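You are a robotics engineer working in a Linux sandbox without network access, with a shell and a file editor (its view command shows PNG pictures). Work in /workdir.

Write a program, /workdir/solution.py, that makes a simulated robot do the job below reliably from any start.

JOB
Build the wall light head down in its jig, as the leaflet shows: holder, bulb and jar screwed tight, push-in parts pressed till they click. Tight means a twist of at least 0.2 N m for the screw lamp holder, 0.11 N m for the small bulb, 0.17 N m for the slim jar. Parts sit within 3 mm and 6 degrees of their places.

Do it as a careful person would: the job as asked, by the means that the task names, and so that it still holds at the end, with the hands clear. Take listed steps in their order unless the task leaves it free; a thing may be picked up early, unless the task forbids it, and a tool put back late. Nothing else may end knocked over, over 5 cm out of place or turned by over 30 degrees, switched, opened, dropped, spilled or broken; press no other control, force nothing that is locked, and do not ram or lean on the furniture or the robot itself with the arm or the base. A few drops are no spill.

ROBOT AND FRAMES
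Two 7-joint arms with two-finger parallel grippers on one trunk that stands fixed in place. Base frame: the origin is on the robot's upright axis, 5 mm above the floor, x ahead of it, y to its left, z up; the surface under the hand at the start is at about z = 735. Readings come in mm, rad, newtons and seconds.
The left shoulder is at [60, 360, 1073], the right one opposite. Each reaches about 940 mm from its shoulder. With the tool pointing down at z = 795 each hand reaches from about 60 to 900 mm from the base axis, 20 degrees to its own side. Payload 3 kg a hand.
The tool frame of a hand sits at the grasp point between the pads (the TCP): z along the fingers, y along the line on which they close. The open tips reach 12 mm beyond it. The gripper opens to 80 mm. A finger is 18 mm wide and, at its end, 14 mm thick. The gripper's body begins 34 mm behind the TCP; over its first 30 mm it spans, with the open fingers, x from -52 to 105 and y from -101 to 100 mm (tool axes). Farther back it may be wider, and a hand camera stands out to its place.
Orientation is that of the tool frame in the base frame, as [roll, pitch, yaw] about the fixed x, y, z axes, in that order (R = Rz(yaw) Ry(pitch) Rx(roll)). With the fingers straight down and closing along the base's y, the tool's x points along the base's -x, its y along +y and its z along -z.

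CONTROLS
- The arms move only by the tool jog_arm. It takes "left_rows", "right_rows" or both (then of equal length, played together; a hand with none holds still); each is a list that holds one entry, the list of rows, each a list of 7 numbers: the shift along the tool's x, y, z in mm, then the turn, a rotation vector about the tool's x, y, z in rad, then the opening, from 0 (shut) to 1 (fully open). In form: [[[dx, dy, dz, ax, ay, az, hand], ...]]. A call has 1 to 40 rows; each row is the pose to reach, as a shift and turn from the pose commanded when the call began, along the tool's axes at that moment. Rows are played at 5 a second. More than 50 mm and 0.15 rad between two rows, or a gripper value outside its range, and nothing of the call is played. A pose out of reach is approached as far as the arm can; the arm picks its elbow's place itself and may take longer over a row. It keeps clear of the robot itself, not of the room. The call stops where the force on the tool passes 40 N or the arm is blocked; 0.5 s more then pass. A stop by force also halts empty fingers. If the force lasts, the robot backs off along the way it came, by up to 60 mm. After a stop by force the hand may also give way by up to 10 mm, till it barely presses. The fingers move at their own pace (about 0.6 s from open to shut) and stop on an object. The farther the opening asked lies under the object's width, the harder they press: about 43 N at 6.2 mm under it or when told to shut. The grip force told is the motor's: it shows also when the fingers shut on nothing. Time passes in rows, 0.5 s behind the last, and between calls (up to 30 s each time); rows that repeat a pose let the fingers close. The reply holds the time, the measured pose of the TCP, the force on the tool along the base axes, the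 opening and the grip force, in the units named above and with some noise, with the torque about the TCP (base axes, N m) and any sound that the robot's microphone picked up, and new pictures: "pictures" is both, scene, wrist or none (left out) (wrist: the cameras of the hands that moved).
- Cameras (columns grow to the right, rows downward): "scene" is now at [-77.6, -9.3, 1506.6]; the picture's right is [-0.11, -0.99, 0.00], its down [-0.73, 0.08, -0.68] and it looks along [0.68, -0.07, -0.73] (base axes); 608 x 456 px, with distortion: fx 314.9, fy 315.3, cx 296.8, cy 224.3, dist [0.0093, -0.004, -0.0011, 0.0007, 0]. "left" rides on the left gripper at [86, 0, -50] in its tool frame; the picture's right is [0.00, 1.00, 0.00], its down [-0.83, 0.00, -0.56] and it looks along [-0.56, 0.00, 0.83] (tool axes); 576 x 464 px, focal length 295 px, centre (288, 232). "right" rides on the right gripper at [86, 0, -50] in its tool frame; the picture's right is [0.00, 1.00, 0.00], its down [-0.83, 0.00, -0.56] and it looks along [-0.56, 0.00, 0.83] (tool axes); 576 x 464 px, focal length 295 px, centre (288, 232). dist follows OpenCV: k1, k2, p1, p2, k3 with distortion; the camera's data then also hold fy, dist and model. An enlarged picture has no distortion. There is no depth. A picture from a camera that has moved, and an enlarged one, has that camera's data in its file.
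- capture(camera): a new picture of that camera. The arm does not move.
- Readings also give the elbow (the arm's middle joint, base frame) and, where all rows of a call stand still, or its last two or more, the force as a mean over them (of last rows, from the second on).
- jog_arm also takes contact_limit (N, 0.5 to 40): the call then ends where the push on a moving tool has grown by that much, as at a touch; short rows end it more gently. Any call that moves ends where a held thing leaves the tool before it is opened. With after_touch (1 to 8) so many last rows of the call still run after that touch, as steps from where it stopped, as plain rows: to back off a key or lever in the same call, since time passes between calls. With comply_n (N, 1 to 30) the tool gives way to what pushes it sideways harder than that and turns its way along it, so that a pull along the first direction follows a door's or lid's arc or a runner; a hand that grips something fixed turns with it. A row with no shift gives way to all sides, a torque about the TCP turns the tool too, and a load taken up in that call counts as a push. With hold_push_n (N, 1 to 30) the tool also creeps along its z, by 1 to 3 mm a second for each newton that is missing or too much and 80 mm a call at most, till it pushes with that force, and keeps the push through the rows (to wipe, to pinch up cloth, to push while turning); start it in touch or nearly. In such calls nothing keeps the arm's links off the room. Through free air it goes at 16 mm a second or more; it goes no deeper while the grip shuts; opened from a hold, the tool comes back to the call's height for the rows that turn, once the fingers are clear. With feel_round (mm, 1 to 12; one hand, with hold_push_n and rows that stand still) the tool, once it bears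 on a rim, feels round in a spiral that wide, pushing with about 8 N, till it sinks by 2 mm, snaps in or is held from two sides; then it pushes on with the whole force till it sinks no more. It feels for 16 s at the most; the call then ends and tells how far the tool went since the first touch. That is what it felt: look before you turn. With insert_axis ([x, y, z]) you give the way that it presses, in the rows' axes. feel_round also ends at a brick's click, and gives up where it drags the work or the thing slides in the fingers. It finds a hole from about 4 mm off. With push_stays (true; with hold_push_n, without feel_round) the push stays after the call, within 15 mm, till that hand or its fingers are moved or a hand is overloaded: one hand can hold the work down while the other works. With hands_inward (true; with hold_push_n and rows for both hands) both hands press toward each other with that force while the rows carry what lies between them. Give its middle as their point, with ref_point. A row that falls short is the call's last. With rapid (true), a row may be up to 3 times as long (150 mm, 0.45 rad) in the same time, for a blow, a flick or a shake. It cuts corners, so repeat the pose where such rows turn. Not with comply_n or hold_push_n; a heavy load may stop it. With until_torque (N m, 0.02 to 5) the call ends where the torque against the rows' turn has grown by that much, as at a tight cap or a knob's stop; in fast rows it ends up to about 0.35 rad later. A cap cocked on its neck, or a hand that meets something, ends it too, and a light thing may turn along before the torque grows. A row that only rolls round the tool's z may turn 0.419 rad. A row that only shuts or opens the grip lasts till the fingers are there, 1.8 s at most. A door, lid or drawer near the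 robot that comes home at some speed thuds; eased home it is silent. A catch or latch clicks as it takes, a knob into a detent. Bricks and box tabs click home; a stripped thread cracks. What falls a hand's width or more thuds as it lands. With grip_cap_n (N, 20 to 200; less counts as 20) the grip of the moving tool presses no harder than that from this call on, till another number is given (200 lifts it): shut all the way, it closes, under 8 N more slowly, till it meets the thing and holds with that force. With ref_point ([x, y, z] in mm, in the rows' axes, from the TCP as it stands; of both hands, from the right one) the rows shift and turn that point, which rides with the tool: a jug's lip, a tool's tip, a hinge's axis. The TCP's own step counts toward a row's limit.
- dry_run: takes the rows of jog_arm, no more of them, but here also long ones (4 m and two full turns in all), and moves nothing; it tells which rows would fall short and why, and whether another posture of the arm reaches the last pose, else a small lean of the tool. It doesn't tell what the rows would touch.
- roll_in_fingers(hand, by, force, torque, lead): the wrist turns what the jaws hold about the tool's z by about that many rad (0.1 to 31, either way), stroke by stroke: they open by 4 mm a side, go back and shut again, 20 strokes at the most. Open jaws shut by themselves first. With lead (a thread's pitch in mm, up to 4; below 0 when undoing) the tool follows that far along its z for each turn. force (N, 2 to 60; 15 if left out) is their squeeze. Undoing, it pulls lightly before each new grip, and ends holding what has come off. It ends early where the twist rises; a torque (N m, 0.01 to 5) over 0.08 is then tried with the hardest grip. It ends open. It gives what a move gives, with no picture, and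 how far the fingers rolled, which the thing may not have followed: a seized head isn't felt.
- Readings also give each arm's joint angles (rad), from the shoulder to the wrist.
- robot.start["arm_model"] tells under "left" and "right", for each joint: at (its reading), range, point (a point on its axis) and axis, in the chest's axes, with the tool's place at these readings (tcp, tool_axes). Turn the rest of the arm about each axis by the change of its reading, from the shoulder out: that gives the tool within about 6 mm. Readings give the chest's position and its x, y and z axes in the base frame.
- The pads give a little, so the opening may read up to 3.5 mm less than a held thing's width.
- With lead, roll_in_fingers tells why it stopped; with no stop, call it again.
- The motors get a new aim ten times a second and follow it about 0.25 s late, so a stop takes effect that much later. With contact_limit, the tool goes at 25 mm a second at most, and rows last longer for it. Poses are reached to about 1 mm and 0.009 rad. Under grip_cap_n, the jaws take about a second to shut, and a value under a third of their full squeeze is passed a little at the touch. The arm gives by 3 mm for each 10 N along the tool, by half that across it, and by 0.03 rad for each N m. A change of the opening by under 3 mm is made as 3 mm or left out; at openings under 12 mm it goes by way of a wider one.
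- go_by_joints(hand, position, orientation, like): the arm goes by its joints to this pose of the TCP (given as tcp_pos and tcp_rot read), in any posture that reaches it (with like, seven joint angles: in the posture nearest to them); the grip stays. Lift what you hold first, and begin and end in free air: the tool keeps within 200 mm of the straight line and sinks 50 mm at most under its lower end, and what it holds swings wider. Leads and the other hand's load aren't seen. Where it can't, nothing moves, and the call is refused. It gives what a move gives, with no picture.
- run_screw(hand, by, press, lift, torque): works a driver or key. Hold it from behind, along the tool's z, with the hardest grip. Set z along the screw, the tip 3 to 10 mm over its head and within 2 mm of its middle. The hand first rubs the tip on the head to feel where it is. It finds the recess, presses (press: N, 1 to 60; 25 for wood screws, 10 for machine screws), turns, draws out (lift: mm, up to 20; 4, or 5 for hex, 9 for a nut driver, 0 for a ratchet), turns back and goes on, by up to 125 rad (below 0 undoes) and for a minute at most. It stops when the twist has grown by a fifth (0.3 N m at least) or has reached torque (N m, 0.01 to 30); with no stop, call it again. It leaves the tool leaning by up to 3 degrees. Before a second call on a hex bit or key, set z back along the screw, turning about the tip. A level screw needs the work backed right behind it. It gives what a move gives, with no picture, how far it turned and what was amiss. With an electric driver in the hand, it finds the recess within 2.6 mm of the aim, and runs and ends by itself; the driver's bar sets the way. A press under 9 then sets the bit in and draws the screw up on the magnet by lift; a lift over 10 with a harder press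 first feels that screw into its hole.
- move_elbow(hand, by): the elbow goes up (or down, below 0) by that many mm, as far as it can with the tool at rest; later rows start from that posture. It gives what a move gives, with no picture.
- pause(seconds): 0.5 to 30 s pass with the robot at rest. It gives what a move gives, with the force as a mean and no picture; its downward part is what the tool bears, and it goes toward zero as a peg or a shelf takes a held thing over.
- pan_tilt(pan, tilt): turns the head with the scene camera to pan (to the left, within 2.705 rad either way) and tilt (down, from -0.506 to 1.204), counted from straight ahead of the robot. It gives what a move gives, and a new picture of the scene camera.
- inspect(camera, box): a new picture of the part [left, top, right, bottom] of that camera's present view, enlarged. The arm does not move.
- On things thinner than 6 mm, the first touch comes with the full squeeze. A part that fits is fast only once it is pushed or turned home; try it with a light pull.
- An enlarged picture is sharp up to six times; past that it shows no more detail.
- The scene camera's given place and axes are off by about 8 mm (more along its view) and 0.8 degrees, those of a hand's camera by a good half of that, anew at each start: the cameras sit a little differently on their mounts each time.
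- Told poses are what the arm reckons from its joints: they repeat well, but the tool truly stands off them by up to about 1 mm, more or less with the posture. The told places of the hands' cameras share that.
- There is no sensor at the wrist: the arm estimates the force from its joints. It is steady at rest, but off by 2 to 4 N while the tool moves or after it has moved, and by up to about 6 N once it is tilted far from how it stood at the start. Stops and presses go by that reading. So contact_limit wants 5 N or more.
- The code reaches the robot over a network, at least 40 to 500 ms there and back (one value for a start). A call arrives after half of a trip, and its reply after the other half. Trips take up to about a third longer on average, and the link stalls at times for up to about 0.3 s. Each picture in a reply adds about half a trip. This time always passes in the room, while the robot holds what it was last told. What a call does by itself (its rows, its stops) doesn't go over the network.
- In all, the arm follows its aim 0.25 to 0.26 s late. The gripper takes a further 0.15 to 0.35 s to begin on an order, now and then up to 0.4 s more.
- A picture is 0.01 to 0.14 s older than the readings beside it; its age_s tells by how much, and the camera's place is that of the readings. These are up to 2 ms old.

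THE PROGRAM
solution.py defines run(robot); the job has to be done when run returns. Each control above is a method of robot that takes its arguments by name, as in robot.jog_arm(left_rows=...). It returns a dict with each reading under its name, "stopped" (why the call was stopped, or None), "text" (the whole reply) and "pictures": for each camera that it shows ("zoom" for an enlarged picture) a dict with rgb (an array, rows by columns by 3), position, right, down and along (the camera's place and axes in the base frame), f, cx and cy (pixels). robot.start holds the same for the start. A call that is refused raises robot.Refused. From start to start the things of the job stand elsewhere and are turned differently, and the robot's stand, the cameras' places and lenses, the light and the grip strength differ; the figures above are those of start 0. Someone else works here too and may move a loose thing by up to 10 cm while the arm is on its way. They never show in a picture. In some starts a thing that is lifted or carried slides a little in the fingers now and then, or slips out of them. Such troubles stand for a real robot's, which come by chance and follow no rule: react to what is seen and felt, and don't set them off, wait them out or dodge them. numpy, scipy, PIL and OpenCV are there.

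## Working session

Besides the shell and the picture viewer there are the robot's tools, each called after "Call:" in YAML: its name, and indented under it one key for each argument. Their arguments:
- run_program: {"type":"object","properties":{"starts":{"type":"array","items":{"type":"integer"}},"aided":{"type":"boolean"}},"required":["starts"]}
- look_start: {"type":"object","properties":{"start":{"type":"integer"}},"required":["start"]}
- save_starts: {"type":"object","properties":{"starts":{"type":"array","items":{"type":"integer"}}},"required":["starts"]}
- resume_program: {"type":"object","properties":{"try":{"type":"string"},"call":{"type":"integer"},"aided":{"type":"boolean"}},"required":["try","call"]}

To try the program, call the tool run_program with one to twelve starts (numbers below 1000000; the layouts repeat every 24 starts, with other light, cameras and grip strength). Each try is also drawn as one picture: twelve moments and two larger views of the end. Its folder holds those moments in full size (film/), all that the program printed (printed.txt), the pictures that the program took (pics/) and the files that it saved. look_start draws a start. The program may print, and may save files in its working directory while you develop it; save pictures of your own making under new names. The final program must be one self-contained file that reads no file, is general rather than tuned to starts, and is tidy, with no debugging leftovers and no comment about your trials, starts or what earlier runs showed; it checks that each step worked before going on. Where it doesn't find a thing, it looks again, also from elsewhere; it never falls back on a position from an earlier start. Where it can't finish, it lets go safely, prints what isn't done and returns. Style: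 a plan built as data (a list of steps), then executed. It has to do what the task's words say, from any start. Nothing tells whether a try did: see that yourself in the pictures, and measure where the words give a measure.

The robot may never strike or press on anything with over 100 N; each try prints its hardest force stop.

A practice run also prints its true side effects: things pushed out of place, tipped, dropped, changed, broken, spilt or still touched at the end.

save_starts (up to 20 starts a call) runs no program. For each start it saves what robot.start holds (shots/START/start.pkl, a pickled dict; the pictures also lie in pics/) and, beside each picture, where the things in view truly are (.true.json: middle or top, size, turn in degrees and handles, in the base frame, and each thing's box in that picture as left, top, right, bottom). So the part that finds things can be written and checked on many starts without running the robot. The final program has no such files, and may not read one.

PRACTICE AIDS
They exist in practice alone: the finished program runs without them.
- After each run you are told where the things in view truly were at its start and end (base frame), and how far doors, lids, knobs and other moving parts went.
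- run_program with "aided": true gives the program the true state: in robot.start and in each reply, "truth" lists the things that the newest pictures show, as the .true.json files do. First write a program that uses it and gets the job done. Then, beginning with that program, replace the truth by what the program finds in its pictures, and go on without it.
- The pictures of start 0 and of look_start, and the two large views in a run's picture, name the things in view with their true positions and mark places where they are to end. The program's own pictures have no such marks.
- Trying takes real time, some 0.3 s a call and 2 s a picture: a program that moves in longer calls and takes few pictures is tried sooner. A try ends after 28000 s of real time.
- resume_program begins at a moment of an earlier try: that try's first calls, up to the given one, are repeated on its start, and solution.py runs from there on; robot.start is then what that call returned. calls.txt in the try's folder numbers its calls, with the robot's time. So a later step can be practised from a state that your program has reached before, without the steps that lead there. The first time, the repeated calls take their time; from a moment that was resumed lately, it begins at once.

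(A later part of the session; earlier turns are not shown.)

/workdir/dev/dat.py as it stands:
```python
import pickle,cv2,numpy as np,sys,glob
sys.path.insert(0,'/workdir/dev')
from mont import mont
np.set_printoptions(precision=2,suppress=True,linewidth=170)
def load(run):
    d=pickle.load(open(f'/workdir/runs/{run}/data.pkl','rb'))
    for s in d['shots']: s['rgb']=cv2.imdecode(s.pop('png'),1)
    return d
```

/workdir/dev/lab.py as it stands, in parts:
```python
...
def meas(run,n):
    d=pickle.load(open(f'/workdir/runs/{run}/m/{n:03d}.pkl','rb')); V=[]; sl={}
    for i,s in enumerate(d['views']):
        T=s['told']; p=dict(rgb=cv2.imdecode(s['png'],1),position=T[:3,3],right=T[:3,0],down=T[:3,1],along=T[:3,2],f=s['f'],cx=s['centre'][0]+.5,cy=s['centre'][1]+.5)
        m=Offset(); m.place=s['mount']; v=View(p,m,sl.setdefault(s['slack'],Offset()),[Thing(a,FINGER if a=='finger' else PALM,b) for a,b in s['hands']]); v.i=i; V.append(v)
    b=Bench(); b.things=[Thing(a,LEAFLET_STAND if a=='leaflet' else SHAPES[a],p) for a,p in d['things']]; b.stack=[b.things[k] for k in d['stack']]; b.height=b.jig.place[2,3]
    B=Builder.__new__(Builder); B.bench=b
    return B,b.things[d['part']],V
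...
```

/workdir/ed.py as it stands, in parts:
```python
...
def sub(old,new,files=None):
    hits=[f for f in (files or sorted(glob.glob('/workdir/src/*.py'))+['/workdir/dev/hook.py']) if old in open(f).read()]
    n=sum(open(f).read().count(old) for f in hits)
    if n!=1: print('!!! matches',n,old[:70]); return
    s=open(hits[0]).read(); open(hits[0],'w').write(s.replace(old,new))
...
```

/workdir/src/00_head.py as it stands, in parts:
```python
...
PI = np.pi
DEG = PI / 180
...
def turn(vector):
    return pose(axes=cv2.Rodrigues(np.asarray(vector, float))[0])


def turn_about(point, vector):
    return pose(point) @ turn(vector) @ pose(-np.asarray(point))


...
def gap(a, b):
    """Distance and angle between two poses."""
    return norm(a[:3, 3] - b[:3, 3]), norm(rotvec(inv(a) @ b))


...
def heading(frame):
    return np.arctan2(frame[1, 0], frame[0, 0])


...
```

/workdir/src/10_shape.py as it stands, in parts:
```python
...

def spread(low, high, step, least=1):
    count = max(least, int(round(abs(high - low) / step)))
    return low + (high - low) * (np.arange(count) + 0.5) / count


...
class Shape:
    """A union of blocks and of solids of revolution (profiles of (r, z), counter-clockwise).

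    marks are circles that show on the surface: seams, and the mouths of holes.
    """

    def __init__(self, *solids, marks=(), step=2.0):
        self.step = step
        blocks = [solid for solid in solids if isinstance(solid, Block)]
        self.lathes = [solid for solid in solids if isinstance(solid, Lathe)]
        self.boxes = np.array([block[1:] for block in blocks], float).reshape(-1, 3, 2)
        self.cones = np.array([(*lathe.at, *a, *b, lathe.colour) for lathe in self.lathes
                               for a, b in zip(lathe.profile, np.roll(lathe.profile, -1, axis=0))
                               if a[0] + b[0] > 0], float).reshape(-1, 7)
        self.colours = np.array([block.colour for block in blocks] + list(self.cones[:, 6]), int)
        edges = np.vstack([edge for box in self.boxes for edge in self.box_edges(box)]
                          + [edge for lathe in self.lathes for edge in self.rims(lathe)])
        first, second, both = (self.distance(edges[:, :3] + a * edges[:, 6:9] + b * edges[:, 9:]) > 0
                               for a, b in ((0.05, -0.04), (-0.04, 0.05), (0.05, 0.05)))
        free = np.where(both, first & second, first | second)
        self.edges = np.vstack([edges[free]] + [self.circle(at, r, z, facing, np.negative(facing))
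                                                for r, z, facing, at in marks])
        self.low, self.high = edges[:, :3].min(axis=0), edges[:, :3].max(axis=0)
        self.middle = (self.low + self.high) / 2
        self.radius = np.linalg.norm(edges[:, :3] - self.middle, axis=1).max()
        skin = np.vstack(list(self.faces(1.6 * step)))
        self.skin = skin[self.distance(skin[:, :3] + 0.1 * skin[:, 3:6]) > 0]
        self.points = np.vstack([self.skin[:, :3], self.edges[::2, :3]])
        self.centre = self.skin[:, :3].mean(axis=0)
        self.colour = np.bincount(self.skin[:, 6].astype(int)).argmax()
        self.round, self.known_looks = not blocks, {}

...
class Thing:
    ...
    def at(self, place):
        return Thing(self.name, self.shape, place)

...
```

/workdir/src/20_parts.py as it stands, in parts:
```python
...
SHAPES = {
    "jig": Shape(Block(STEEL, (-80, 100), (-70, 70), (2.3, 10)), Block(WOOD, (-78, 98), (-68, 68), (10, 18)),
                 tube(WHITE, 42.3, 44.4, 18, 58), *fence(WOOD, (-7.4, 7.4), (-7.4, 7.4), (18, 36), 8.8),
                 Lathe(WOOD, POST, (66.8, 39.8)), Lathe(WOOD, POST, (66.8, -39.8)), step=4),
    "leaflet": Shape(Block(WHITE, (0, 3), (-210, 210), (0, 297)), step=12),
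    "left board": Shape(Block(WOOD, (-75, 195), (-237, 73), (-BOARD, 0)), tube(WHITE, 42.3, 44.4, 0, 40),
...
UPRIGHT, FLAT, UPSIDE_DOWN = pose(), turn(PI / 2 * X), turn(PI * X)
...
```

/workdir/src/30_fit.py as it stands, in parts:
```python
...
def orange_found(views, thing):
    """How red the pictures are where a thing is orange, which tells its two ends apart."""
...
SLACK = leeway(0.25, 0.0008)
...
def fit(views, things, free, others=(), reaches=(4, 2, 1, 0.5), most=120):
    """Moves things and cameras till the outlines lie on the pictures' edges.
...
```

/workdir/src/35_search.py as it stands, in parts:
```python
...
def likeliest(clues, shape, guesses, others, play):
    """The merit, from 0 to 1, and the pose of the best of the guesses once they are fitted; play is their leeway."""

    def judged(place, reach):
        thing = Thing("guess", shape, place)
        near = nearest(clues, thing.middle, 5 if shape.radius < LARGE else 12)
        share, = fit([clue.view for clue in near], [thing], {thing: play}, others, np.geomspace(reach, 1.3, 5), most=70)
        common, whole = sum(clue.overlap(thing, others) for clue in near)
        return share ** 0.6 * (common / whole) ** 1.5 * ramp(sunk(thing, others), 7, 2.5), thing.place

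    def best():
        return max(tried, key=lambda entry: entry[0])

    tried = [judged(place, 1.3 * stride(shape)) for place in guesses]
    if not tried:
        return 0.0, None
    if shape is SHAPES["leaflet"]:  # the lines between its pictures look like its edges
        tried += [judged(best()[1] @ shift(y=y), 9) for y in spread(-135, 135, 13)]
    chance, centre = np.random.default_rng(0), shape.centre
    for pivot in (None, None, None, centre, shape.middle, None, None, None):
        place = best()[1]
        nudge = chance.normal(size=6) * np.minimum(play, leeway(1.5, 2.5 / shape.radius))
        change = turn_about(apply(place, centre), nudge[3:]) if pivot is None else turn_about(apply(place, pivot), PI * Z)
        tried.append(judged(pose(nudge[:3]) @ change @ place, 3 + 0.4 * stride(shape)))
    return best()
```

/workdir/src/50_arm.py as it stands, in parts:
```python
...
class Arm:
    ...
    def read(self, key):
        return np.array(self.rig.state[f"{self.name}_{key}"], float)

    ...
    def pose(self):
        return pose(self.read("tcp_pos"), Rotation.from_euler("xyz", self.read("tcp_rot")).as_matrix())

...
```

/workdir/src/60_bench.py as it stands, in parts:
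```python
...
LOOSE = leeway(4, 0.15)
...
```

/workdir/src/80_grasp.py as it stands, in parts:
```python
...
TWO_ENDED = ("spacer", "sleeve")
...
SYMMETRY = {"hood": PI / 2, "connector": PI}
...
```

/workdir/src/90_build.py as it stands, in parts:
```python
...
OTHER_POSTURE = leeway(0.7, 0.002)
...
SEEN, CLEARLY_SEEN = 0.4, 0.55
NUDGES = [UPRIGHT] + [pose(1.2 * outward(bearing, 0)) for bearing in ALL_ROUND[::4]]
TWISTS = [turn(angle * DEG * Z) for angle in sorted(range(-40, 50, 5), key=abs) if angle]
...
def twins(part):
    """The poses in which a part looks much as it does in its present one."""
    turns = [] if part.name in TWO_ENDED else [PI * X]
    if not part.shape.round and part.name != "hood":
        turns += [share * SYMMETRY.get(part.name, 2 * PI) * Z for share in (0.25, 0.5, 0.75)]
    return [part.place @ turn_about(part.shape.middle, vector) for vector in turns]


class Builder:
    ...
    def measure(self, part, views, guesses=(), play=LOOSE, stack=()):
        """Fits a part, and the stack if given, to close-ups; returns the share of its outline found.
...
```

```bash
cd /workdir && cat dev/hook.py | head -120; grep -n "plate" runs/024_start63/log.txt | head -30; grep -n "plate" runs/024_start67/log.txt | head -20
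```

```text
# ================================================================ DEV HOOK
import pickle as _pk, time as _tm, re as _re, traceback as _tb, os as _os
np.set_printoptions(precision=2, suppress=True, linewidth=200)
_D = dict(depth=0, calls=0, t=0, n=0, f=None, step=-1, truth=[], builder=None)
def _s(a):
    if isinstance(a, np.ndarray) and a.shape == (4, 4): return '<' + ' '.join(f'{v:.1f}' for v in a[:3, 3]) + '|' + ' '.join(f'{v:.1f}' for v in [*(swing(Z * np.sign(a[2, 2] + 1e-9), a[:3, 2])[:2] / DEG), heading(a) / DEG]) + '>'
    if isinstance(a, np.ndarray): return str(a.round(1)) if a.size < 8 else '.'
    if isinstance(a, (Arm, Thing)): return a.name
    if isinstance(a, Step): return a.part
    if isinstance(a, Grasp): return f'G(w{a.width} t{np.arctan2(a.tool[2, 0], -a.tool[2, 2]) / DEG:.0f} z{a.tool[2, 3]:.0f})'
    if isinstance(a, (float, np.floating)): return f'{a:.2f}'
    if isinstance(a, (tuple, list)): return '(' + ' '.join(map(_s, a)) + ')' if len(a) < 6 else f'[{len(a)}]'
    if isinstance(a, (View, Clues)): return 'v'
    return str(a)[:300]
def note(*a):
    if _D['f'] is None: _D['f'] = open('log.txt', 'a')
    print(f"{_D['calls']:4d} " + ' ' * _D['depth'] + ' '.join(map(_s, a)), file=_D['f'], flush=True)
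def _trace(cls, *names, quiet=False):
    for name in names:
        def make(f, name):
            def g(self, *a, **k):
                if not quiet: note(name, *a)
                _D['depth'] += 1
                try: r = f(self, *a, **k)
                except Trouble as t:
                    if not getattr(t, 'told', 0): note('TROUBLE', name, t); t.told = 1
                    raise
                finally: _D['depth'] -= 1
                if quiet: note(name, *(a if quiet == 2 else ()), '->', r)
                return r
            return g
        if hasattr(cls, name): setattr(cls, name, make(getattr(cls, name), name))
_trace(Builder, *[n for n, f in vars(Builder).items() if callable(f) and n not in 'home aim planner measure measure_held loose balls __init__ offset height attempt roll is_within persist recover'.split()])
_ln = Arm.line
def _l(self, goal, step=20):
    _ln(self, goal, step)
    if step == 10: note('  res', (self.pose - goal)[:3, 3], rotvec(self.pose @ inv(goal)) * 1000)
Arm.line = _l
_trace(Arm, 'nothing'); _trace(Planner, 'pick', 'hand_over', 'finishing', 'put_down', 'shove', quiet=True); _trace(Hands, 'watch', quiet=True); _trace(Arm, 'probe', quiet=True)
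_wm = Arm.would_meet
def _w(self, poses):
    r = _wm(self, poses); _D['calls'] += 1
    if r: note('WOULD MEET', self.name, poses[-1])
    return r
Arm.would_meet = _w
_lk = likeliest
def likeliest(clues, shape, *a):
    r = _lk(clues, shape, *a); note('find', [n for n in SHAPES if SHAPES[n] is shape][0], *r); return r
_call = Rig.call
_STD = None
def _c(self, control, **k):
    _D['calls'] += 1
    try: r = _call(self, control, **k)
    except Dropped: note('# DROP', control, self.state['stopped'], self.left.width, self.right.width); raise
    _D['t'] = r.get('t', _D['t'])
    extra = {a: b for a, b in r.items() if a not in self.robot.start and 'allow a turn' not in a and 'stopped in' not in a and 'so far' not in a and a not in ('stopped', 'text', 'truth', 'pictures')}
    if 'truth' in r: _D['truth'] = r['truth']
    hand = k.get('hand') or ('left' if 'left_rows' in k else 'right')
    opts = {a: b for a, b in k.items() if 'rows' not in a and a != 'insert_axis'}
    if control == 'move_elbow': note('ELBOW', hand, np.array(r[hand + '_elbow']), np.array(r[hand + '_joint angles']), r['stopped'])
    if control != 'inspect' and (opts and r['stopped'] or r['stopped'] or any('mean' not in a for a in extra)):
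        note('#', control, hand, str(opts), ('touch' if 'changed by' in r['stopped'] else 'STOP ' + str(r['stopped'])[:160]) if r['stopped'] else '', str({a: b for a, b in extra.items() if 'mean' not in a} or ''), 'F', np.array(r[hand + '_ft_force']), 'w', r[hand + '_grip_width'])
    if control != 'inspect':
        with open('texts.txt', 'a') as f: print(_D['calls'], control, opts, r['text'].replace('\n', ' ; '), file=f)
    return r
Rig.call = _c
_grip = Arm.grip
def _g(self, o, *a, **k):
    _grip(self, o, *a, **k); note('grip', self.name, o, '->', self.width, float(self.read('finger_force')))
Arm.grip = _g
def _overlay(v, things, others):
    im = np.ascontiguousarray((255 * (v.rgb[..., ::-1] / 255) ** 0.7).astype('uint8'))
    for k, t in enumerate(things):
        p, n, _ = v.contour(t, [o for o in [*things, *others] if o is not t], 200)
        for q in v.project(apply(t.place, p)): cv2.circle(im, (int(q[0] * 16), int(q[1] * 16)), 12, (0, 255, 0) if k == 0 else (255, 0, 255), -1, cv2.LINE_AA, 4)
    up = v.camera[2, :2]
    return np.ascontiguousarray(im[::-1, ::-1] if up[1] > 0 else im)
_LONG = {'hood': 'cone hood', 'disc': 'centring disc', 'spacer': 'spacer tube', 'lid': 'drilled lid', 'holder': 'screw lamp holder', 'sleeve': 'sealing sleeve', 'pipe': 'bracket pipe', 'connector': 'lever connector', 'cover': 'bracket cover', 'plate': 'wall plate', 'bulb': 'small bulb', 'jar': 'slim jar', 'collar': 'trim collar', 'jig': 'lamp jig'}
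_ov = Arm.overview
def _o(self):
    v = _ov(self); _os.makedirs('ov', exist_ok=True)
    _pk.dump(dict(png=cv2.imencode('.jpg', v.rgb, [1, 96, cv2.IMWRITE_JPEG_SAMPLING_FACTOR, cv2.IMWRITE_JPEG_SAMPLING_FACTOR_444])[1], told=v.told, f=v.f, centre=v.centre, arm=self.name, hands=[(h.name, h.place) for h in v.hands], truth=_D['truth']), open(f"ov/{_D['calls']:04d}.pkl", 'wb'))
    return v
Arm.overview = _o
_measure = Builder.measure
def _m(self, part, views, *a, **k):
    before = part.place; _D['n'] += 1; _os.makedirs('m', exist_ok=True)
    if SAVE: _pk.dump(dict(part=self.bench.things.index(part), things=[(t.name, t.place) for t in self.bench.things], stack=[self.bench.things.index(t) for t in self.bench.stack],
        views=[dict(png=cv2.imencode('.jpg', v.rgb, [1, 96, cv2.IMWRITE_JPEG_SAMPLING_FACTOR, cv2.IMWRITE_JPEG_SAMPLING_FACTOR_444])[1], told=v.told, f=v.f, centre=v.centre, mount=v.mount.place, slack=id(v.slack), hands=[(h.name, h.place) for h in v.hands]) for v in views]), open(f"m/{_D['n']:03d}.pkl", 'wb'))
    r = _measure(self, part, views, *a, **k)
    tr = [t for t in _D['truth'] if t['name'] == _LONG.get(part.name)]
    tr = min(tr, key=lambda t: norm(t['centre'] - part.middle)) if tr else None
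    note(f"m{_D['n']:03d}", part.name, len(views), 'share', r, 'moved', part.middle - apply(before, part.shape.middle), f'{norm(swing(before[:3, 2], part.place[:3, 2])) / DEG:.1f}deg',
         *(['truth err', part.middle - tr['centre'], f"tilt {np.arccos(part.place[2, 2]) / DEG:.1f}/{tr['tilt']}"] if tr else []))
    if views: cv2.imwrite(f"m/{_D['n']:03d}.jpg", np.hstack([_overlay(v, [part] + [t for t in self.bench.stack if t is not part], self.bench.things) for v in views]))
    return r
Builder.measure = _m
def _save(b, tag):
    _pk.dump(dict(calls=_D['calls'], things=[(t.name, t.place) for t in b.bench.things], stack=[b.bench.things.index(t) for t in b.bench.stack], height=b.bench.height,
                  mounts=[a.mount.place for a in b.rig.arms], openings=[a.opening for a in b.rig.arms], start=_D['start']), open(f'state{tag}.pkl', 'wb'))
_carry = Builder.carry_out
def _co(self, step):
    i = [k for k, s in enumerate(PLAN) if s is step][0]
    if i < _D.get("first", 0) or i > (LAST if LAST >= 0 else _D.get("first", 0)): return
    _save(self, i); note(f'===== step {i} {step.part} t={_D["t"]:.0f} cpu={_tm.process_time():.0f}'); _D['step'] = i
    if not any(t.name == step.host for t in self.bench.stack): return
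    try: _carry(self, step)
    except Trouble as t:
        if not SKIP: raise
        note('SKIPPED', t); print('SKIPPED', step.part, t)
        for arm in self.rig.arms:
            if arm.held: self.hands.park(arm); self.bench.things.remove(arm.held); arm.held = None; arm.grip(80)
    _save(self, i + 1)
Builder.carry_out = _co
_look = Builder.look_about
def _la(self):
    _D['builder'] = self
    if not RESUME:
9: 127  find plate 0.52 <549.0 -451.9 743.8|1.2 -0.1 95.1>
43: 127  is_safe plate plate
644: 864 ===== step 12 plate t=1225 cpu=338
645: 864 carry_out plate
646: 864  advance plate 14
647: 864   locate plate <function Builder.advance.<locals>.<lambda> at 0x7fc998213a60>
648: 864    study plate
652: 875     m074 plate 3 share 0.58 moved [ 0.8 -0.4 -1.2] 1.0deg truth err [  1.7 -21.3  -0.5] tilt 0.1/0
654: 875   pick_up (0.88 right <538.7 -443.9 836.5|0.1 -0.1 -174.8> (G(w3 t-0 z94) 17.00 <0.0 0.0 0.0|0.0 0.0 0.0>)) plate
655: 875    take right plate G(w3 t-0 z94) 17.00 <0.0 0.0 0.0|0.0 0.0 0.0>
656: 878     m075 plate 1 share 0.49 moved [-0.1 -0.6  0.1] 0.6deg truth err [  1.6 -21.9  -0.4] tilt 0.6/0
660: 882  advance plate 14
661: 882   insert (0.67 right <604.6 71.0 899.1|0.1 0.1 -175.7> 0.00) plate
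663: 888    line_up plate right (3 0 68)
664: 892     m076 plate 4 share 0.61 moved [-0.2 -0.8  0.5] 0.3deg truth err [  1.2 -22.4  -0.2] tilt 0.5/0
665: 897     m077 plate 4 share 0.60 moved [-0.3 -0.2  0.1] 0.0deg truth err [  1.2 -22.1  -0.6] tilt 0.5/0
667: 898    line_up plate right (3 0 45)
668: 902     m078 plate 4 share 0.57 moved [-0.2  0.4  0.3] 0.4deg truth err [  1.6 -21.6   0.3] tilt 0.0/0
669: 902    lower plate right 0.00
678: 909  advance plate 14
679: 909   is_home plate plate
682: 917    m079 plate 4 share 0.28 moved [4.4 0.2 0.5] 3.0deg truth err [ 13.1 -68.3 111.6] tilt 3.1/78
684: 917    TROUBLE is_home the plate does not show in its place
685: 917  advance plate 14
686: 917   locate plate <function Builder.advance.<locals>.<lambda> at 0x7fc998213a60>
687: 917    study plate
691: 930     m080 plate 3 share 0.25 moved [ 1.7 -0.7 -1. ] 179.1deg truth err [ 14.8 -68.9 110.6] tilt 176.9/78
692: 930    look_round plate plate
693: 963     find plate 0.77 <556.1 125.9 743.6|5.7 -89.7 -85.9>
694: 963    study plate
9: 126  find plate 0.54 <560.5 -381.6 757.6|-0.3 0.1 98.6>
43: 126  is_safe plate plate
805:1050 ===== step 12 plate t=1909 cpu=476
806:1050 carry_out plate
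807:1050  advance plate 14
808:1050   locate plate <function Builder.advance.<locals>.<lambda> at 0x7f096280dbc0>
809:1050    study plate
813:1061     m099 plate 3 share 0.55 moved [ 0.9  0.9 -0.9] 0.3deg truth err [  3.4 -20.4  -0.3] tilt 0.1/0
815:1061   pick_up (1.11 right <549.9 -371.6 850.7|-0.1 -0.0 8.9> (G(w3 t-0 z94) 17.00 <0.0 0.0 0.0|0.0 0.0 0.0>)) plate
816:1061    take right plate G(w3 t-0 z94) 17.00 <0.0 0.0 0.0|0.0 0.0 0.0>
817:1065     m100 plate 1 share 0.42 moved [-0.4 -0.1  0.1] 0.2deg truth err [  3.  -20.5  -0.2] tilt 0.3/0
821:1069  advance plate 14
822:1069   insert (0.83 right <586.8 50.3 911.6|-0.1 0.2 -113.2> 0.00) plate
824:1073    line_up plate right (3 0 68)
825:1077     m101 plate 4 share 0.46 moved [ 0.1 -1.4 -0.1] 0.8deg truth err [-19.    6.7  -0.6] tilt 0.8/0
826:1077     m102 plate 4 share 0.46 moved [ 0. -0. -0.] 0.0deg truth err [-19.    6.7  -0.6] tilt 0.9/0
827:1082     m103 plate 4 share 0.46 moved [ 0.1 -0.1  0.2] 0.4deg truth err [-18.6   7.   -0.3] tilt 0.3/1
828:1082     m104 plate 4 share 0.46 moved [-0. -0. -0.] 0.0deg truth err [-18.6   7.   -0.3] tilt 0.3/1
830:1083    line_up plate right (3 0 45)
831:1087     m105 plate 4 share 0.48 moved [ 0.2 -0.7  1.2] 1.1deg truth err [-19.3   5.7   0.6] tilt 1.3/1
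```

```bash
cd /workdir && grep -h "find plate" runs/02[0-4]*/log.txt | head -40; grep -h "find pipe" runs/02[0-4]*/log.txt | head -40
```

```text
 126  find plate 0.55 <652.9 -406.0 750.5|0.2 -0.0 -88.9>
 126  find plate 0.53 <556.6 -454.3 747.8|0.4 0.1 -86.7>
 129  find plate 0.53 <515.0 -485.5 755.2|0.2 0.2 -93.0>
 126  find plate 0.52 <566.7 -404.2 758.4|0.3 0.2 -85.4>
 127  find plate 0.49 <584.4 -327.0 745.0|-0.1 0.0 -98.8>
 126  find plate 0.55 <576.5 -317.5 755.7|0.2 0.1 -87.3>
 131  find plate 0.47 <555.8 -480.3 750.1|-0.3 0.4 -91.6>
 127  find plate 0.42 <588.9 -381.1 749.0|0.1 -0.1 -95.7>
 128  find plate 0.52 <424.0 -456.1 750.5|0.4 -0.1 -93.6>
 119  find plate 0.51 <655.6 -263.4 757.9|0.0 -0.1 -90.2>
 124  find plate 0.48 <597.7 -526.4 739.8|-0.3 0.1 -93.0>
 126  find plate 0.58 <526.6 -357.9 747.1|0.2 -0.2 -88.2>
 133  find plate 0.53 <414.7 -519.1 748.2|0.1 -0.0 -97.2>
 119  find plate 0.49 <618.7 -303.5 747.6|0.6 0.1 -90.1>
 854    find plate 0.69 <619.0 -302.2 746.7|1.8 -0.1 -90.0>
 963    find plate 0.69 <619.1 -302.1 746.8|1.7 -0.1 -90.1>
 129  find plate 0.54 <429.5 -490.2 749.2|-0.1 -0.1 -95.0>
 130  find plate 0.50 <515.3 -484.6 747.8|0.7 0.1 -93.2>
 126  find plate 0.49 <535.8 -401.4 743.4|0.4 0.1 -89.2>
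1746    find plate 0.53 <536.0 -401.3 742.7|0.3 0.0 -89.1>
1861    find plate 0.52 <536.0 -401.4 742.8|0.3 0.1 -89.1>
1957     find plate 0.26 <529.5 -101.5 749.5|-29.7 -81.1 -102.7>
2073    find plate 0.12 <455.1 -86.4 750.7|-4.6 10.0 126.9>
2073    find plate 0.22 <452.3 -80.9 754.8|24.0 77.4 43.5>
2188    find plate 0.10 <449.1 -70.2 748.3|-10.0 0.5 -25.9>
2188    find plate 0.18 <546.7 -108.0 759.2|28.5 83.1 53.2>
 128  find plate 0.48 <542.9 -342.5 740.6|0.0 0.1 -91.9>
 125  find plate 0.47 <569.7 -397.0 745.9|0.3 0.1 -89.2>
 127  find plate 0.46 <617.9 -406.8 747.4|0.3 0.1 -89.2>
 127  find plate 0.52 <549.0 -451.9 743.8|1.2 -0.1 95.1>
 963     find plate 0.77 <556.1 125.9 743.6|5.7 -89.7 -85.9>
 127  find plate 0.48 <610.9 -427.4 740.5|2.2 -0.1 -95.0>
 126  find plate 0.54 <560.5 -381.6 757.6|-0.3 0.1 98.6>
1165     find plate 0.43 <592.0 36.8 765.5|-0.1 -0.1 156.2>
 125  find plate 0.50 <545.1 -373.0 751.2|0.1 0.1 -87.1>
 126  find pipe 0.73 <806.8 -304.1 752.3|-0.1 6.7 39.4>
 126  find pipe 0.71 <692.4 -273.1 747.4|-0.0 0.1 -176.0>
 129  find pipe 0.72 <675.3 -306.3 755.0|0.0 0.1 -121.3>
 126  find pipe 0.66 <750.1 -229.1 758.0|-0.0 0.1 -121.3>
 127  find pipe 0.64 <745.1 -168.9 744.7|-0.0 0.1 72.5>
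 126  find pipe 0.68 <712.0 -224.3 755.5|-0.2 0.1 37.3>
 590   find pipe 0.56 <660.5 -139.7 754.9|0.1 -0.2 54.3>
 131  find pipe 0.67 <796.4 -371.6 739.8|-0.2 0.3 -95.0>
 127  find pipe 0.60 <774.4 -280.8 748.7|0.5 5.4 -3.8>
 128  find pipe 0.62 <612.3 -269.5 750.1|-0.1 -0.2 -169.4>
 119  find pipe 0.68 <774.7 -90.6 757.9|-0.0 -0.0 -90.2>
 124  find pipe 0.54 <718.7 -386.1 739.3|-0.1 -0.0 16.4>
 126  find pipe 0.74 <730.9 -197.1 747.6|0.0 0.0 -146.6>
 133  find pipe 0.66 <614.9 -335.1 748.0|0.0 -0.1 173.4>
 119  find pipe 0.71 <796.1 -111.4 745.9|-1.0 5.9 -54.4>
 129  find pipe 0.62 <587.8 -356.9 749.2|-0.1 -0.0 -85.1>
 130  find pipe 0.71 <675.4 -306.6 748.2|-0.0 0.0 -121.3>
 126  find pipe 0.56 <697.2 -239.7 744.2|0.0 5.8 31.0>
 128  find pipe 0.62 <711.2 -234.6 740.1|-0.1 -0.1 176.9>
 125  find pipe 0.71 <718.5 -293.1 744.7|0.0 -0.1 -71.7>
 127  find pipe 0.67 <816.5 -298.2 743.8|-0.2 7.4 92.2>
 576     find pipe 0.58 <886.9 -281.7 736.9|0.1 -0.1 82.4>
 127  find pipe 0.63 <683.4 -307.1 743.3|-0.1 -0.1 98.6>
 127  find pipe 0.69 <765.9 -293.8 740.1|-0.0 0.0 -55.1>
 126  find pipe 0.67 <764.9 -172.7 747.2|0.0 0.2 -78.3>
 125  find pipe 0.66 <733.1 -236.0 748.4|-0.6 8.0 -90.7>
```

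View /workdir/runs/024_start63/m/074.jpg

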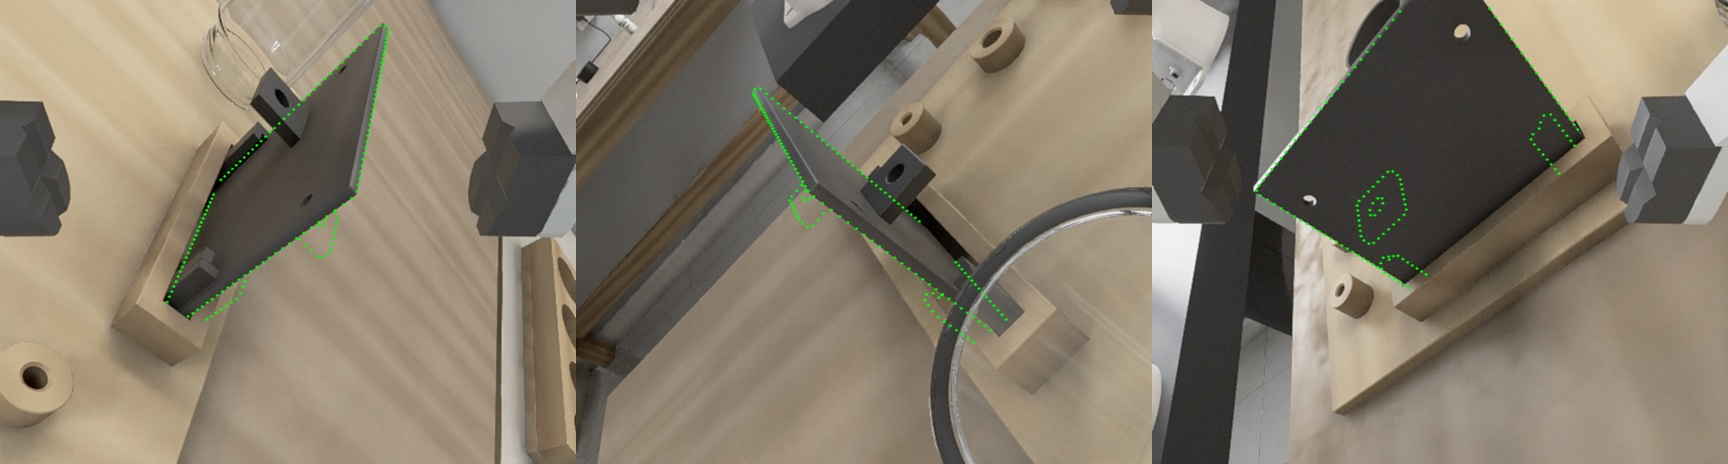

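```bash
cd /workdir && sed -n 669,678p runs/024_start63/log.txt; sed -n 831,845p runs/024_start67/log.txt; for r in runs/02[14]*/log.txt; do awk '/===== step 12/,/===== step 13/' $r | grep -A8 "lower plate" | grep -E "lower|probed|touch" | head -3 | cut -c1-130 | tr '\n' '|'; echo; done
```

```text
 902    lower plate right 0.00
 903       res [ 0.5  0.  -0. ] [ 3.9 -1.9  0.7]
 904       res [ 0.4 -0.1  0.2] [ 1.7 -2.1  0.7]
 905       res [-0.6  0.2 -0.5] [ 1.7 -2.1  0.7]
 906       res [-0.5  0.3 -0. ] [ 1.7 -2.1  0.7]
 907     probe -> 0.56
 907     probed <-0.0 -0.4 -3.1|-0.0 0.3 -0.0>
 907    let_go right 4 [-0.3  0.2 50. ]
 908     grip right 7 -> 7.00 0.00
 909  advance plate 14
1087     m105 plate 4 share 0.48 moved [ 0.2 -0.7  1.2] 1.1deg truth err [-19.3   5.7   0.6] tilt 1.3/1
1087     m106 plate 4 share 0.47 moved [-0.1 -0.  -0.1] 0.1deg truth err [-19.4   5.7   0.5] tilt 1.3/1
1087    lower plate right 0.00
1088       res [ 0.8 -0.8  1.6] [-3.2 -0.4 -1. ]
1089       res [ 0.7 -0.4  2.4] [-8.1 -1.5 -0. ]
1090       res [0.7 0.7 2.6] [-0.9 -2.5  0. ]
1091      # jog_arm right {'contact_limit': 7} touch  F [3.  0.7 3.8] w 3.40
1091     probe -> 43.82
1091     probed <0.3 1.5 40.7|0.4 -0.2 0.1>
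1092      # jog_arm right {'contact_limit': 9} touch  F [ 3.  -1.5  3.7] w 3.40
1092     probe -> 44.02
1092     probed <-0.1 1.8 40.9|0.6 0.0 0.0>
1093       res [-1.1  0.1 -2. ] [ 4.1  4.1 -1.8]
1094       res [-0.9  0.3  0.6] [-6.9  1.2  0. ]
1095       res [-0.6  0.3  1.5] [-6.9  1.2  0. ]
1036    lower plate right 0.00|1038      # jog_arm right {'contact_limit': 7} touch  F [-2.5 -1.3  2.3] w 3.60|1038     probed <-0.1 0.2 39.7|0.2 -0.0 -0.1>|
1001    lower plate right 0.00|1003      # jog_arm right {'contact_limit': 7} touch  F [1.6 0.7 0.3] w 3.50|1003     probed <1.2 0.1 39.9|-0.0 -0.2 -0.0>|
1000    lower plate right 0.00|1003      # jog_arm right {'contact_limit': 7} touch  F [-0.5 -0.7  2.3] w 3.60|1003     probed <-0.3 0.2 39.9|-0.0 0.1 0.3>|
 872    lower plate right 0.00| 875      # jog_arm right {'contact_limit': 7} touch  F [0.6 0.2 1.3] w 3.50| 875     probed <0.5 0.2 39.7|0.0 -0.2 -0.3>|
 978    lower plate right 0.00| 981      # jog_arm right {'contact_limit': 7} touch  F [1.7 0.5 3.5] w 3.50| 981     probed <0.2 0.8 -0.1|0.3 0.1 0.2>|
1706    lower plate right 0.00|1711      # jog_arm right {'contact_limit': 7} touch  F [-0.4 -1.   0.5] w 3.50|1711     probed <0.1 -0.5 39.4|-0.2 -0.1 0.2>|
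 980    lower plate right 0.00| 983      # jog_arm right {'contact_limit': 7} touch  F [-1.4 -0.2  0.9] w 2.70| 983     probed <-0.3 0.4 -0.3|0.1 0.0 0.1>|
1062    lower plate right 0.00|1064     probed <0.9 0.3 -0.3|-0.0 -0.1 0.2>|
1897    lower plate right 0.00|1901      # jog_arm right {'contact_limit': 7} touch  F [ 2.  -2.9 -2. ] w 3.50|1901     probed <-0.1 0.5 19.4|0.1 -0.1 0.1>|
1029    lower plate right 0.00|1032      # jog_arm right {'contact_limit': 7} touch  F [-1.1 -1.2 -0.2] w 3.50|1032     probed <0.9 -0.0 39.7|-0.0 -0.5 0.1>|
 924    lower plate right 0.00| 926      # jog_arm right {'contact_limit': 7} touch  F [ 0.9  0.  -1.4] w 3.40| 926     probed <0.4 -0.2 38.7|0.0 -0.1 0.1>|
 973    lower plate right 0.00| 977     probed <0.5 -0.6 -0.6|-0.2 0.1 -0.0>|
 902    lower plate right 0.00| 907     probed <-0.0 -0.4 -3.1|-0.0 0.3 -0.0>|
 907    lower plate right 0.00| 909      # jog_arm right {'contact_limit': 7} touch  F [ 1.5 -1.2 -0.9] w 3.50| 909     probed <0.0 -0.1 0.3|-0.2 0.1 -0.3>|
1087    lower plate right 0.00|1091      # jog_arm right {'contact_limit': 7} touch  F [3.  0.7 3.8] w 3.40|1091     probed <0.3 1.5 40.7|0.4 -0.2 0.1>|
 954    lower plate right 0.00| 956     probed <0.5 0.2 -0.3|-0.1 -0.2 -0.2>|
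```

View /workdir/runs/024_start54/m/038.jpg

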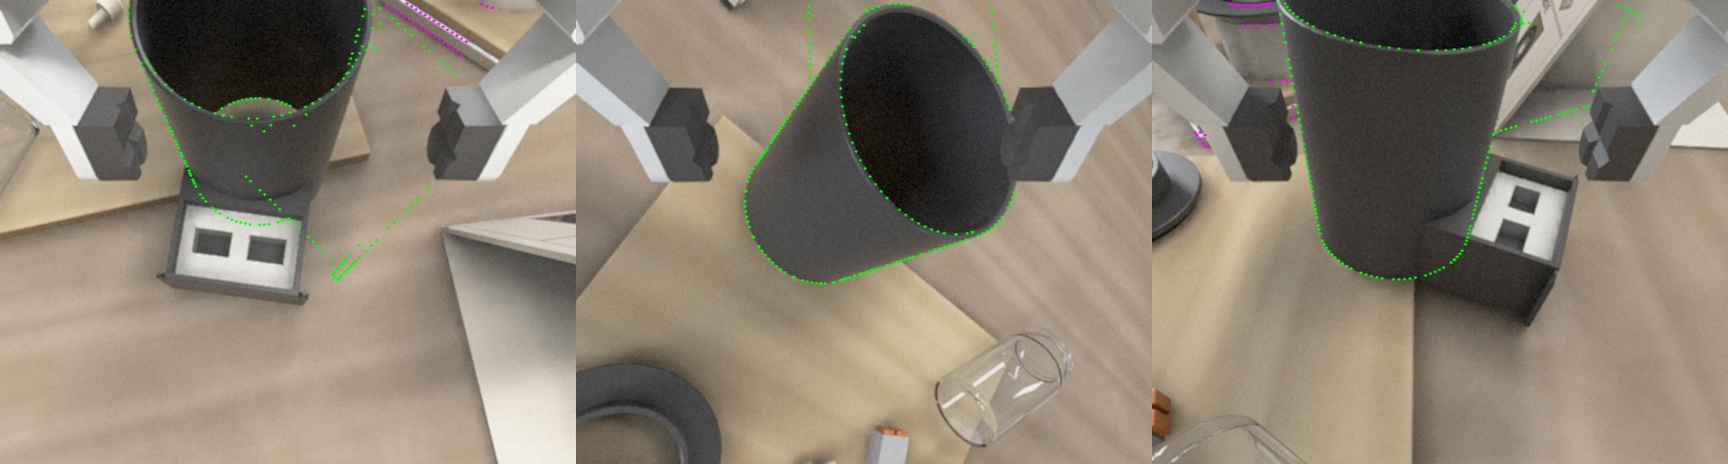

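```bash
cd /workdir && cat ed.py && python3 - <<'E'
from ed import *
sub('''        self.centre = self.skin[:, :3].mean(axis=0)
''','''        self.centre = self.skin[:, :3].mean(axis=0)
        self.core = max(map(bounds, solids), key=lambda box: np.ptp(box, axis=1).prod()).mean(axis=1)
''')
sub('''def spread(low, high''','''def bounds(solid):
    if isinstance(solid, Block):
        return np.array(solid[1:], float)
    r, z = np.transpose(solid.profile)
    return np.vstack([np.add.outer(solid.at, (-r.max(), r.max())), (z.min(), z.max())])


def spread(low, high''')
sub('''        self.boxes = np.array([block[1:] for block in blocks], float).reshape(-1, 3, 2)''','''        self.boxes = np.reshape([bounds(block) for block in blocks], (-1, 3, 2))''')
sub('''    marks are circles that show on the surface: seams, and the mouths of holes.
''','''    marks are circles that show on the surface: seams, and the mouths of holes. middle is that of the shape's bounds,
    centre that of its surface, and core that of its largest solid.
''')
sub('''    """The poses in which a part looks much as it does in its present one."""
    turns = [] if part.name in TWO_ENDED else [PI * X]
    if not part.shape.round and part.name != "hood":
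        turns += [share * SYMMETRY.get(part.name, 2 * PI) * Z for share in (0.25, 0.5, 0.75)]
    return [part.place @ turn_about(part.shape.middle, vector) for vector in turns]
''','''    """The poses in which a part looks much as it does in its present one."""
    turns = [] if part.name in TWO_ENDED else [PI * X, PI * Y] if part.name in ("cover", "plate") else [PI * X]
    spins = np.linspace(0, SYMMETRY.get(part.name, 2 * PI), LOOKALIKES.get(part.name, 1), endpoint=False)
    return [part.place @ turn_about(part.shape.core, vector) for vector in [*turns, *np.outer(spins[1:], Z)]]
''')
sub('''NUDGES = [UPRIGHT]''','''LOOKALIKES = {"pipe": 36, "connector": 4, "cover": 4, "plate": 2}  # in so many turns about its axis, a part is tried
NUDGES = [UPRIGHT]''')
sub('''    for pivot in (None, None, None, centre, shape.middle, None, None, None):''','''    for pivot in (None, None, None, centre, shape.middle, shape.core, None, None, None):''')
E
cat > dev/t3.py <<'E'
exec(open('/workdir/dev/lab.py').read())
name=sys.argv[1]; out=[]
print({n:SHAPES[n].core.round(1).tolist() for n in ('pipe','plate','cover','connector','bulb','pin','hood')})
for f in sorted(glob.glob('runs/02[014]*/log.txt')+glob.glob('runs/019*/log.txt')):
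    rn=f.split('/')[1]; t=open(f).read()
    for m in list(re.finditer(r'study ('+name+r')\n(?:(?!.* m\d\d\d ).*\n)*.* m(\d+) \1 3',t))[:1]:
        if not os.path.exists(f'runs/{rn}/m/{m[2]}.pkl'): continue
        B,p,V=meas(rn,int(m[2])); t0=time.process_time()
        free={v.slack: SLACK if v.slack is V[-1].slack else OTHER_POSTURE for v in V}; sc=[]
        for pl in [p.place,*twins(p)]:
            g=p.at(pl); s,=fit(V,[g],{**free,g:LOOSE},[t for t in B.bench.things if t is not p],(5,3.5,2.5,1.7,1.2,.8)); sc.append((s+orange_found(V,g),g.place))
            for s in free: s.place=pose()
        b=max(sc,key=lambda e:e[0]); same=[s for s,pl in sc if gap(pl,b[1])[1]<0.03]; rest=[s for s,pl in sc if gap(pl,b[1])[1]>0.1]
        print(rn,m[2],f'own {sc[0][0]:.2f} best {b[0]:.2f} n{len(same)} next {max(rest):.2f} yaw {heading(b[1])/DEG:.0f} z{b[1][2,2]:.1f} cpu {time.process_time()-t0:.1f}')
E
python3 dev/t3.py pipe > /tmp/a.txt & python3 dev/t3.py plate; wait; cat /tmp/a.txt
```

```text
import glob
def sub(old,new,files=None):
    hits=[f for f in (files or sorted(glob.glob('/workdir/src/*.py'))+['/workdir/dev/hook.py']) if old in open(f).read()]
    n=sum(open(f).read().count(old) for f in hits)
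    if n!=1: print('!!! matches',n,old[:70]); return
    s=open(hits[0]).read(); open(hits[0],'w').write(s.replace(old,new))
def method(name,new,file=None):
    """replace def name (method or function) by new text"""
    import re
    hits=[(f,m) for f in sorted(glob.glob(f'/workdir/src/{file or ""}*.py')) for m in re.finditer(r'^( *)def '+name+r'\(',open(f).read(),re.M)]
    if len(hits)!=1: print('!!! defs',len(hits),name); return
    f,m=hits[0]; s=open(f).read(); lines=s[m.start():].split('\n'); k=1
    while k<len(lines) and (not lines[k].strip() or len(lines[k])-len(lines[k].lstrip())>len(m.group(1))): k+=1
    while not lines[k-1].strip(): k-=1
    rest='\n'.join(lines[k:])
    open(f,'w').write(s[:m.start()]+(new.strip('\n')+'\n'+rest if new else rest.lstrip('\n')))
{'pipe': [0.0, 0.0, 55.0], 'plate': [10.5, 0.0, 50.0], 'cover': [0.0, 0.0, 17.0], 'connector': [0.0, 0.0, 16.5], 'bulb': [0.0, 0.0, 41.0], 'pin': [0.0, 0.0, 14.0], 'hood': [0.0, 0.0, 38.0]}
019_start28 079 own 0.78 best 0.78 n1 next 0.66 yaw -93 z1.0 cpu 0.2
019_start32 107 own 0.85 best 0.85 n1 next 0.66 yaw -91 z1.0 cpu 0.2
019_start35 074 own 0.83 best 0.83 n1 next 0.58 yaw -93 z1.0 cpu 0.2
019_start38 059 own 0.82 best 0.82 n1 next 0.65 yaw -92 z1.0 cpu 0.2
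019_start47 076 own 0.81 best 0.81 n1 next 0.66 yaw -95 z1.0 cpu 0.2
020_start48 080 own 0.83 best 0.83 n1 next 0.65 yaw -89 z1.0 cpu 0.2
020_start49 075 own 0.80 best 0.80 n1 next 0.64 yaw -87 z1.0 cpu 0.2
020_start50 079 own 0.81 best 0.81 n1 next 0.68 yaw -93 z1.0 cpu 0.2
020_start51 079 own 0.83 best 0.83 n1 next 0.59 yaw -85 z1.0 cpu 0.2
020_start53 083 own 0.76 best 0.76 n1 next 0.63 yaw -99 z1.0 cpu 0.2
020_start58 079 own 0.85 best 0.85 n1 next 0.66 yaw -88 z1.0 cpu 0.2
020_start62 073 own 0.83 best 0.83 n1 next 0.71 yaw -91 z1.0 cpu 0.2
020_start69 075 own 0.80 best 0.80 n1 next 0.62 yaw -95 z1.0 cpu 0.2
021_start52 078 own 0.76 best 0.76 n1 next 0.62 yaw -94 z1.0 cpu 0.2
021_start56 087 own 0.81 best 0.81 n1 next 0.58 yaw -91 z1.0 cpu 0.2
021_start59 072 own 0.83 best 0.83 n1 next 0.60 yaw -93 z1.0 cpu 0.2
021_start61 073 own 0.83 best 0.83 n1 next 0.65 yaw -88 z1.0 cpu 0.2
021_start64 077 own 0.71 best 0.71 n1 next 0.66 yaw -97 z1.0 cpu 0.2
021_start65 099 own 0.79 best 0.79 n1 next 0.50 yaw -90 z1.0 cpu 0.2
021_start71 076 own 0.83 best 0.83 n1 next 0.68 yaw -95 z1.0 cpu 0.2
021_start74 081 own 0.82 best 0.82 n1 next 0.67 yaw -93 z1.0 cpu 0.2
024_start54 151 own 0.73 best 0.73 n1 next 0.60 yaw -89 z1.0 cpu 0.2
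024_start55 084 own 0.75 best 0.75 n1 next 0.61 yaw -92 z1.0 cpu 0.2
024_start57 078 own 0.81 best 0.81 n1 next 0.63 yaw -89 z1.0 cpu 0.2
024_start60 079 own 0.83 best 0.83 n1 next 0.62 yaw -89 z1.0 cpu 0.2
024_start63 074 own 0.58 best 0.82 n1 next 0.58 yaw -85 z1.0 cpu 0.2
024_start66 073 own 0.82 best 0.82 n1 next 0.66 yaw -95 z1.0 cpu 0.2
024_start67 099 own 0.55 best 0.72 n1 next 0.55 yaw -81 z1.0 cpu 0.2
024_start70 080 own 0.82 best 0.82 n1 next 0.64 yaw -87 z1.0 cpu 0.2
{'pipe': [0.0, 0.0, 55.0], 'plate': [10.5, 0.0, 50.0], 'cover': [0.0, 0.0, 17.0], 'connector': [0.0, 0.0, 16.5], 'bulb': [0.0, 0.0, 41.0], 'pin': [0.0, 0.0, 14.0], 'hood': [0.0, 0.0, 38.0]}
019_start28 043 own 0.82 best 0.82 n1 next 0.54 yaw -169 z1.0 cpu 2.0
019_start32 070 own 0.84 best 0.84 n1 next 0.57 yaw -90 z1.0 cpu 1.9
019_start35 037 own 0.87 best 0.87 n1 next 0.57 yaw 17 z1.0 cpu 1.9
019_start38 038 own 0.85 best 0.85 n1 next 0.55 yaw -95 z1.0 cpu 1.9
019_start41 041 own 0.85 best 0.85 n1 next 0.60 yaw -54 z1.0 cpu 2.0
019_start47 036 own 0.87 best 0.87 n1 next 0.58 yaw -85 z1.0 cpu 2.1
020_start48 038 own 0.88 best 0.88 n1 next 0.58 yaw 39 z1.0 cpu 2.0
020_start49 039 own 0.84 best 0.84 n1 next 0.54 yaw -176 z1.0 cpu 2.0
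020_start50 042 own 0.87 best 0.87 n1 next 0.60 yaw -121 z1.0 cpu 1.9
020_start51 038 own 0.82 best 0.82 n1 next 0.55 yaw -121 z1.0 cpu 1.9
020_start53 040 own 0.81 best 0.81 n1 next 0.60 yaw 73 z1.0 cpu 1.9
020_start58 042 own 0.84 best 0.84 n1 next 0.58 yaw 37 z1.0 cpu 1.8
020_start62 038 own 0.83 best 0.83 n1 next 0.54 yaw -95 z1.0 cpu 1.8
020_start69 041 own 0.79 best 0.79 n1 next 0.55 yaw -4 z1.0 cpu 1.8
021_start52 038 own 0.87 best 0.87 n1 next 0.55 yaw -169 z1.0 cpu 1.9
021_start56 044 own 0.89 best 0.89 n1 next 0.62 yaw -90 z1.0 cpu 1.9
021_start59 039 own 0.83 best 0.83 n1 next 0.54 yaw 17 z1.0 cpu 1.9
021_start61 038 own 0.89 best 0.89 n1 next 0.60 yaw -147 z1.0 cpu 1.8
021_start64 040 own 0.86 best 0.86 n1 next 0.54 yaw 173 z1.0 cpu 1.9
021_start65 040 own 0.83 best 0.83 n1 next 0.59 yaw -54 z1.0 cpu 1.9
021_start71 041 own 0.86 best 0.86 n1 next 0.57 yaw -85 z1.0 cpu 1.8
021_start74 042 own 0.86 best 0.86 n1 next 0.57 yaw -121 z1.0 cpu 1.8
024_start54 038 own 0.44 best 0.80 n1 next 0.62 yaw -20 z1.0 cpu 1.9
024_start55 039 own 0.87 best 0.87 n1 next 0.57 yaw 177 z1.0 cpu 1.8
024_start57 038 own 0.84 best 0.84 n1 next 0.57 yaw -72 z1.0 cpu 1.9
024_start60 043 own 0.06 best 0.08 n1 next 0.07 yaw 94 z-1.0 cpu 1.9
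024_start63 036 own 0.87 best 0.87 n1 next 0.59 yaw 99 z1.0 cpu 1.9
024_start66 038 own 0.85 best 0.85 n1 next 0.57 yaw -55 z1.0 cpu 1.8
024_start67 038 own 0.81 best 0.81 n1 next 0.57 yaw -78 z1.0 cpu 1.9
024_start70 039 own 0.84 best 0.84 n1 next 0.56 yaw -90 z1.0 cpu 1.8
```

```bash
cd /workdir && cat > dev/t4.py <<'E'
exec(open('/workdir/dev/lab.py').read())
import collections
res=collections.defaultdict(list)
for f in sorted(glob.glob('runs/02[014]*/log.txt')):
    rn=f.split('/')[1]; t=open(f).read()
    for m in list(re.finditer(r'study (pipe)\n(?:(?!.* m\d\d\d ).*\n)*.* m(\d+) \1 3',t))[:1]:
        B,p,V=meas(rn,int(m[2])); B.measure(p,V,twins(p)); true=p.place; o=''
        for a in (-9,-7,-5,-4,4,5,7,9):
            p.place=true@turn(a*DEG*Z); B.measure(p,V); o+='+' if gap(p.place,true)[1]<0.02 else '-'
        print(o,end=' ')
E
python3 dev/t4.py; echo; python3 - <<'E'
import re,glob,collections,numpy as np
res=collections.defaultdict(list)
for f in sorted(glob.glob('/workdir/runs/02[014]*/log.txt')+glob.glob('/workdir/runs/019*/log.txt')):
    L=open(f).read().split('\n'); cur=None
    for l in L:
        m=re.search(r'lower (\w+) \w+ ([\d.]+)',l)
        if m: cur=(m[1],float(m[2])); h=None
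        m=re.search(r'probed <\S+ \S+ (\S+)\|',l)
        if m: h=float(m[1])
        if cur and re.search(r' (let_go|screw|press) ',l):
            if h is not None and cur[1]==0: res[cur[0]].append((h,f.split('/')[3]))
            cur=None
for k,v in res.items(): v.sort(); print(k,len(v),v[:3],np.median([a for a,b in v]))
E
```

```text
++++++++ -+++++++ -++++++- -++++++- ++++++-- +++++++- -++++++- +++++++- +++++++- +++++++- ++++++++ -+++++++ ++++++-- -++++++- -++++++- -++++++- -+++++++ +++++++- -++++++- -------- +++++++- -+++++-- -+++++++ -++++++- 
hood 30 [(-0.6, '020_start50'), (-0.5, '020_start48'), (-0.5, '020_start49')] 0.0
spacer 30 [(-0.3, '024_start70'), (-0.2, '024_start54'), (-0.1, '019_start38')] 0.5
disc 29 [(-0.3, '021_start56'), (-0.2, '021_start74'), (-0.2, '024_start57')] 0.3
lid 30 [(-2.9, '019_start47'), (-0.1, '019_start28'), (-0.1, '019_start35')] 0.4
holder 30 [(5.7, '019_start47'), (6.0, '024_start54'), (6.1, '020_start48')] 6.4
pipe 4 [(0.2, '019_start28'), (0.2, '019_start47'), (0.4, '019_start35')] 0.30000000000000004
connector 31 [(-3.6, '024_start54'), (-3.3, '024_start54'), (-3.0, '024_start54')] 1.2
cover 31 [(-3.0, '024_start54'), (-2.6, '024_start54'), (0.4, '024_start57')] 1.4
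grommet 25 [(-0.1, '019_start28'), (0.0, '020_start49'), (-0.0, '024_start63')] 0.6
plate 29 [(-3.3, '021_start59'), (-3.2, '021_start65'), (-3.1, '024_start63')] -0.4
bulb 28 [(5.8, '021_start74'), (6.0, '019_start35'), (6.0, '021_start59')] 6.3
jar 29 [(2.7, '024_start70'), (2.9, '021_start59'), (3.0, '021_start64')] 3.6
pin 2 [(-0.9, '021_start59'), (-0.3, '021_start65')] -0.6
```

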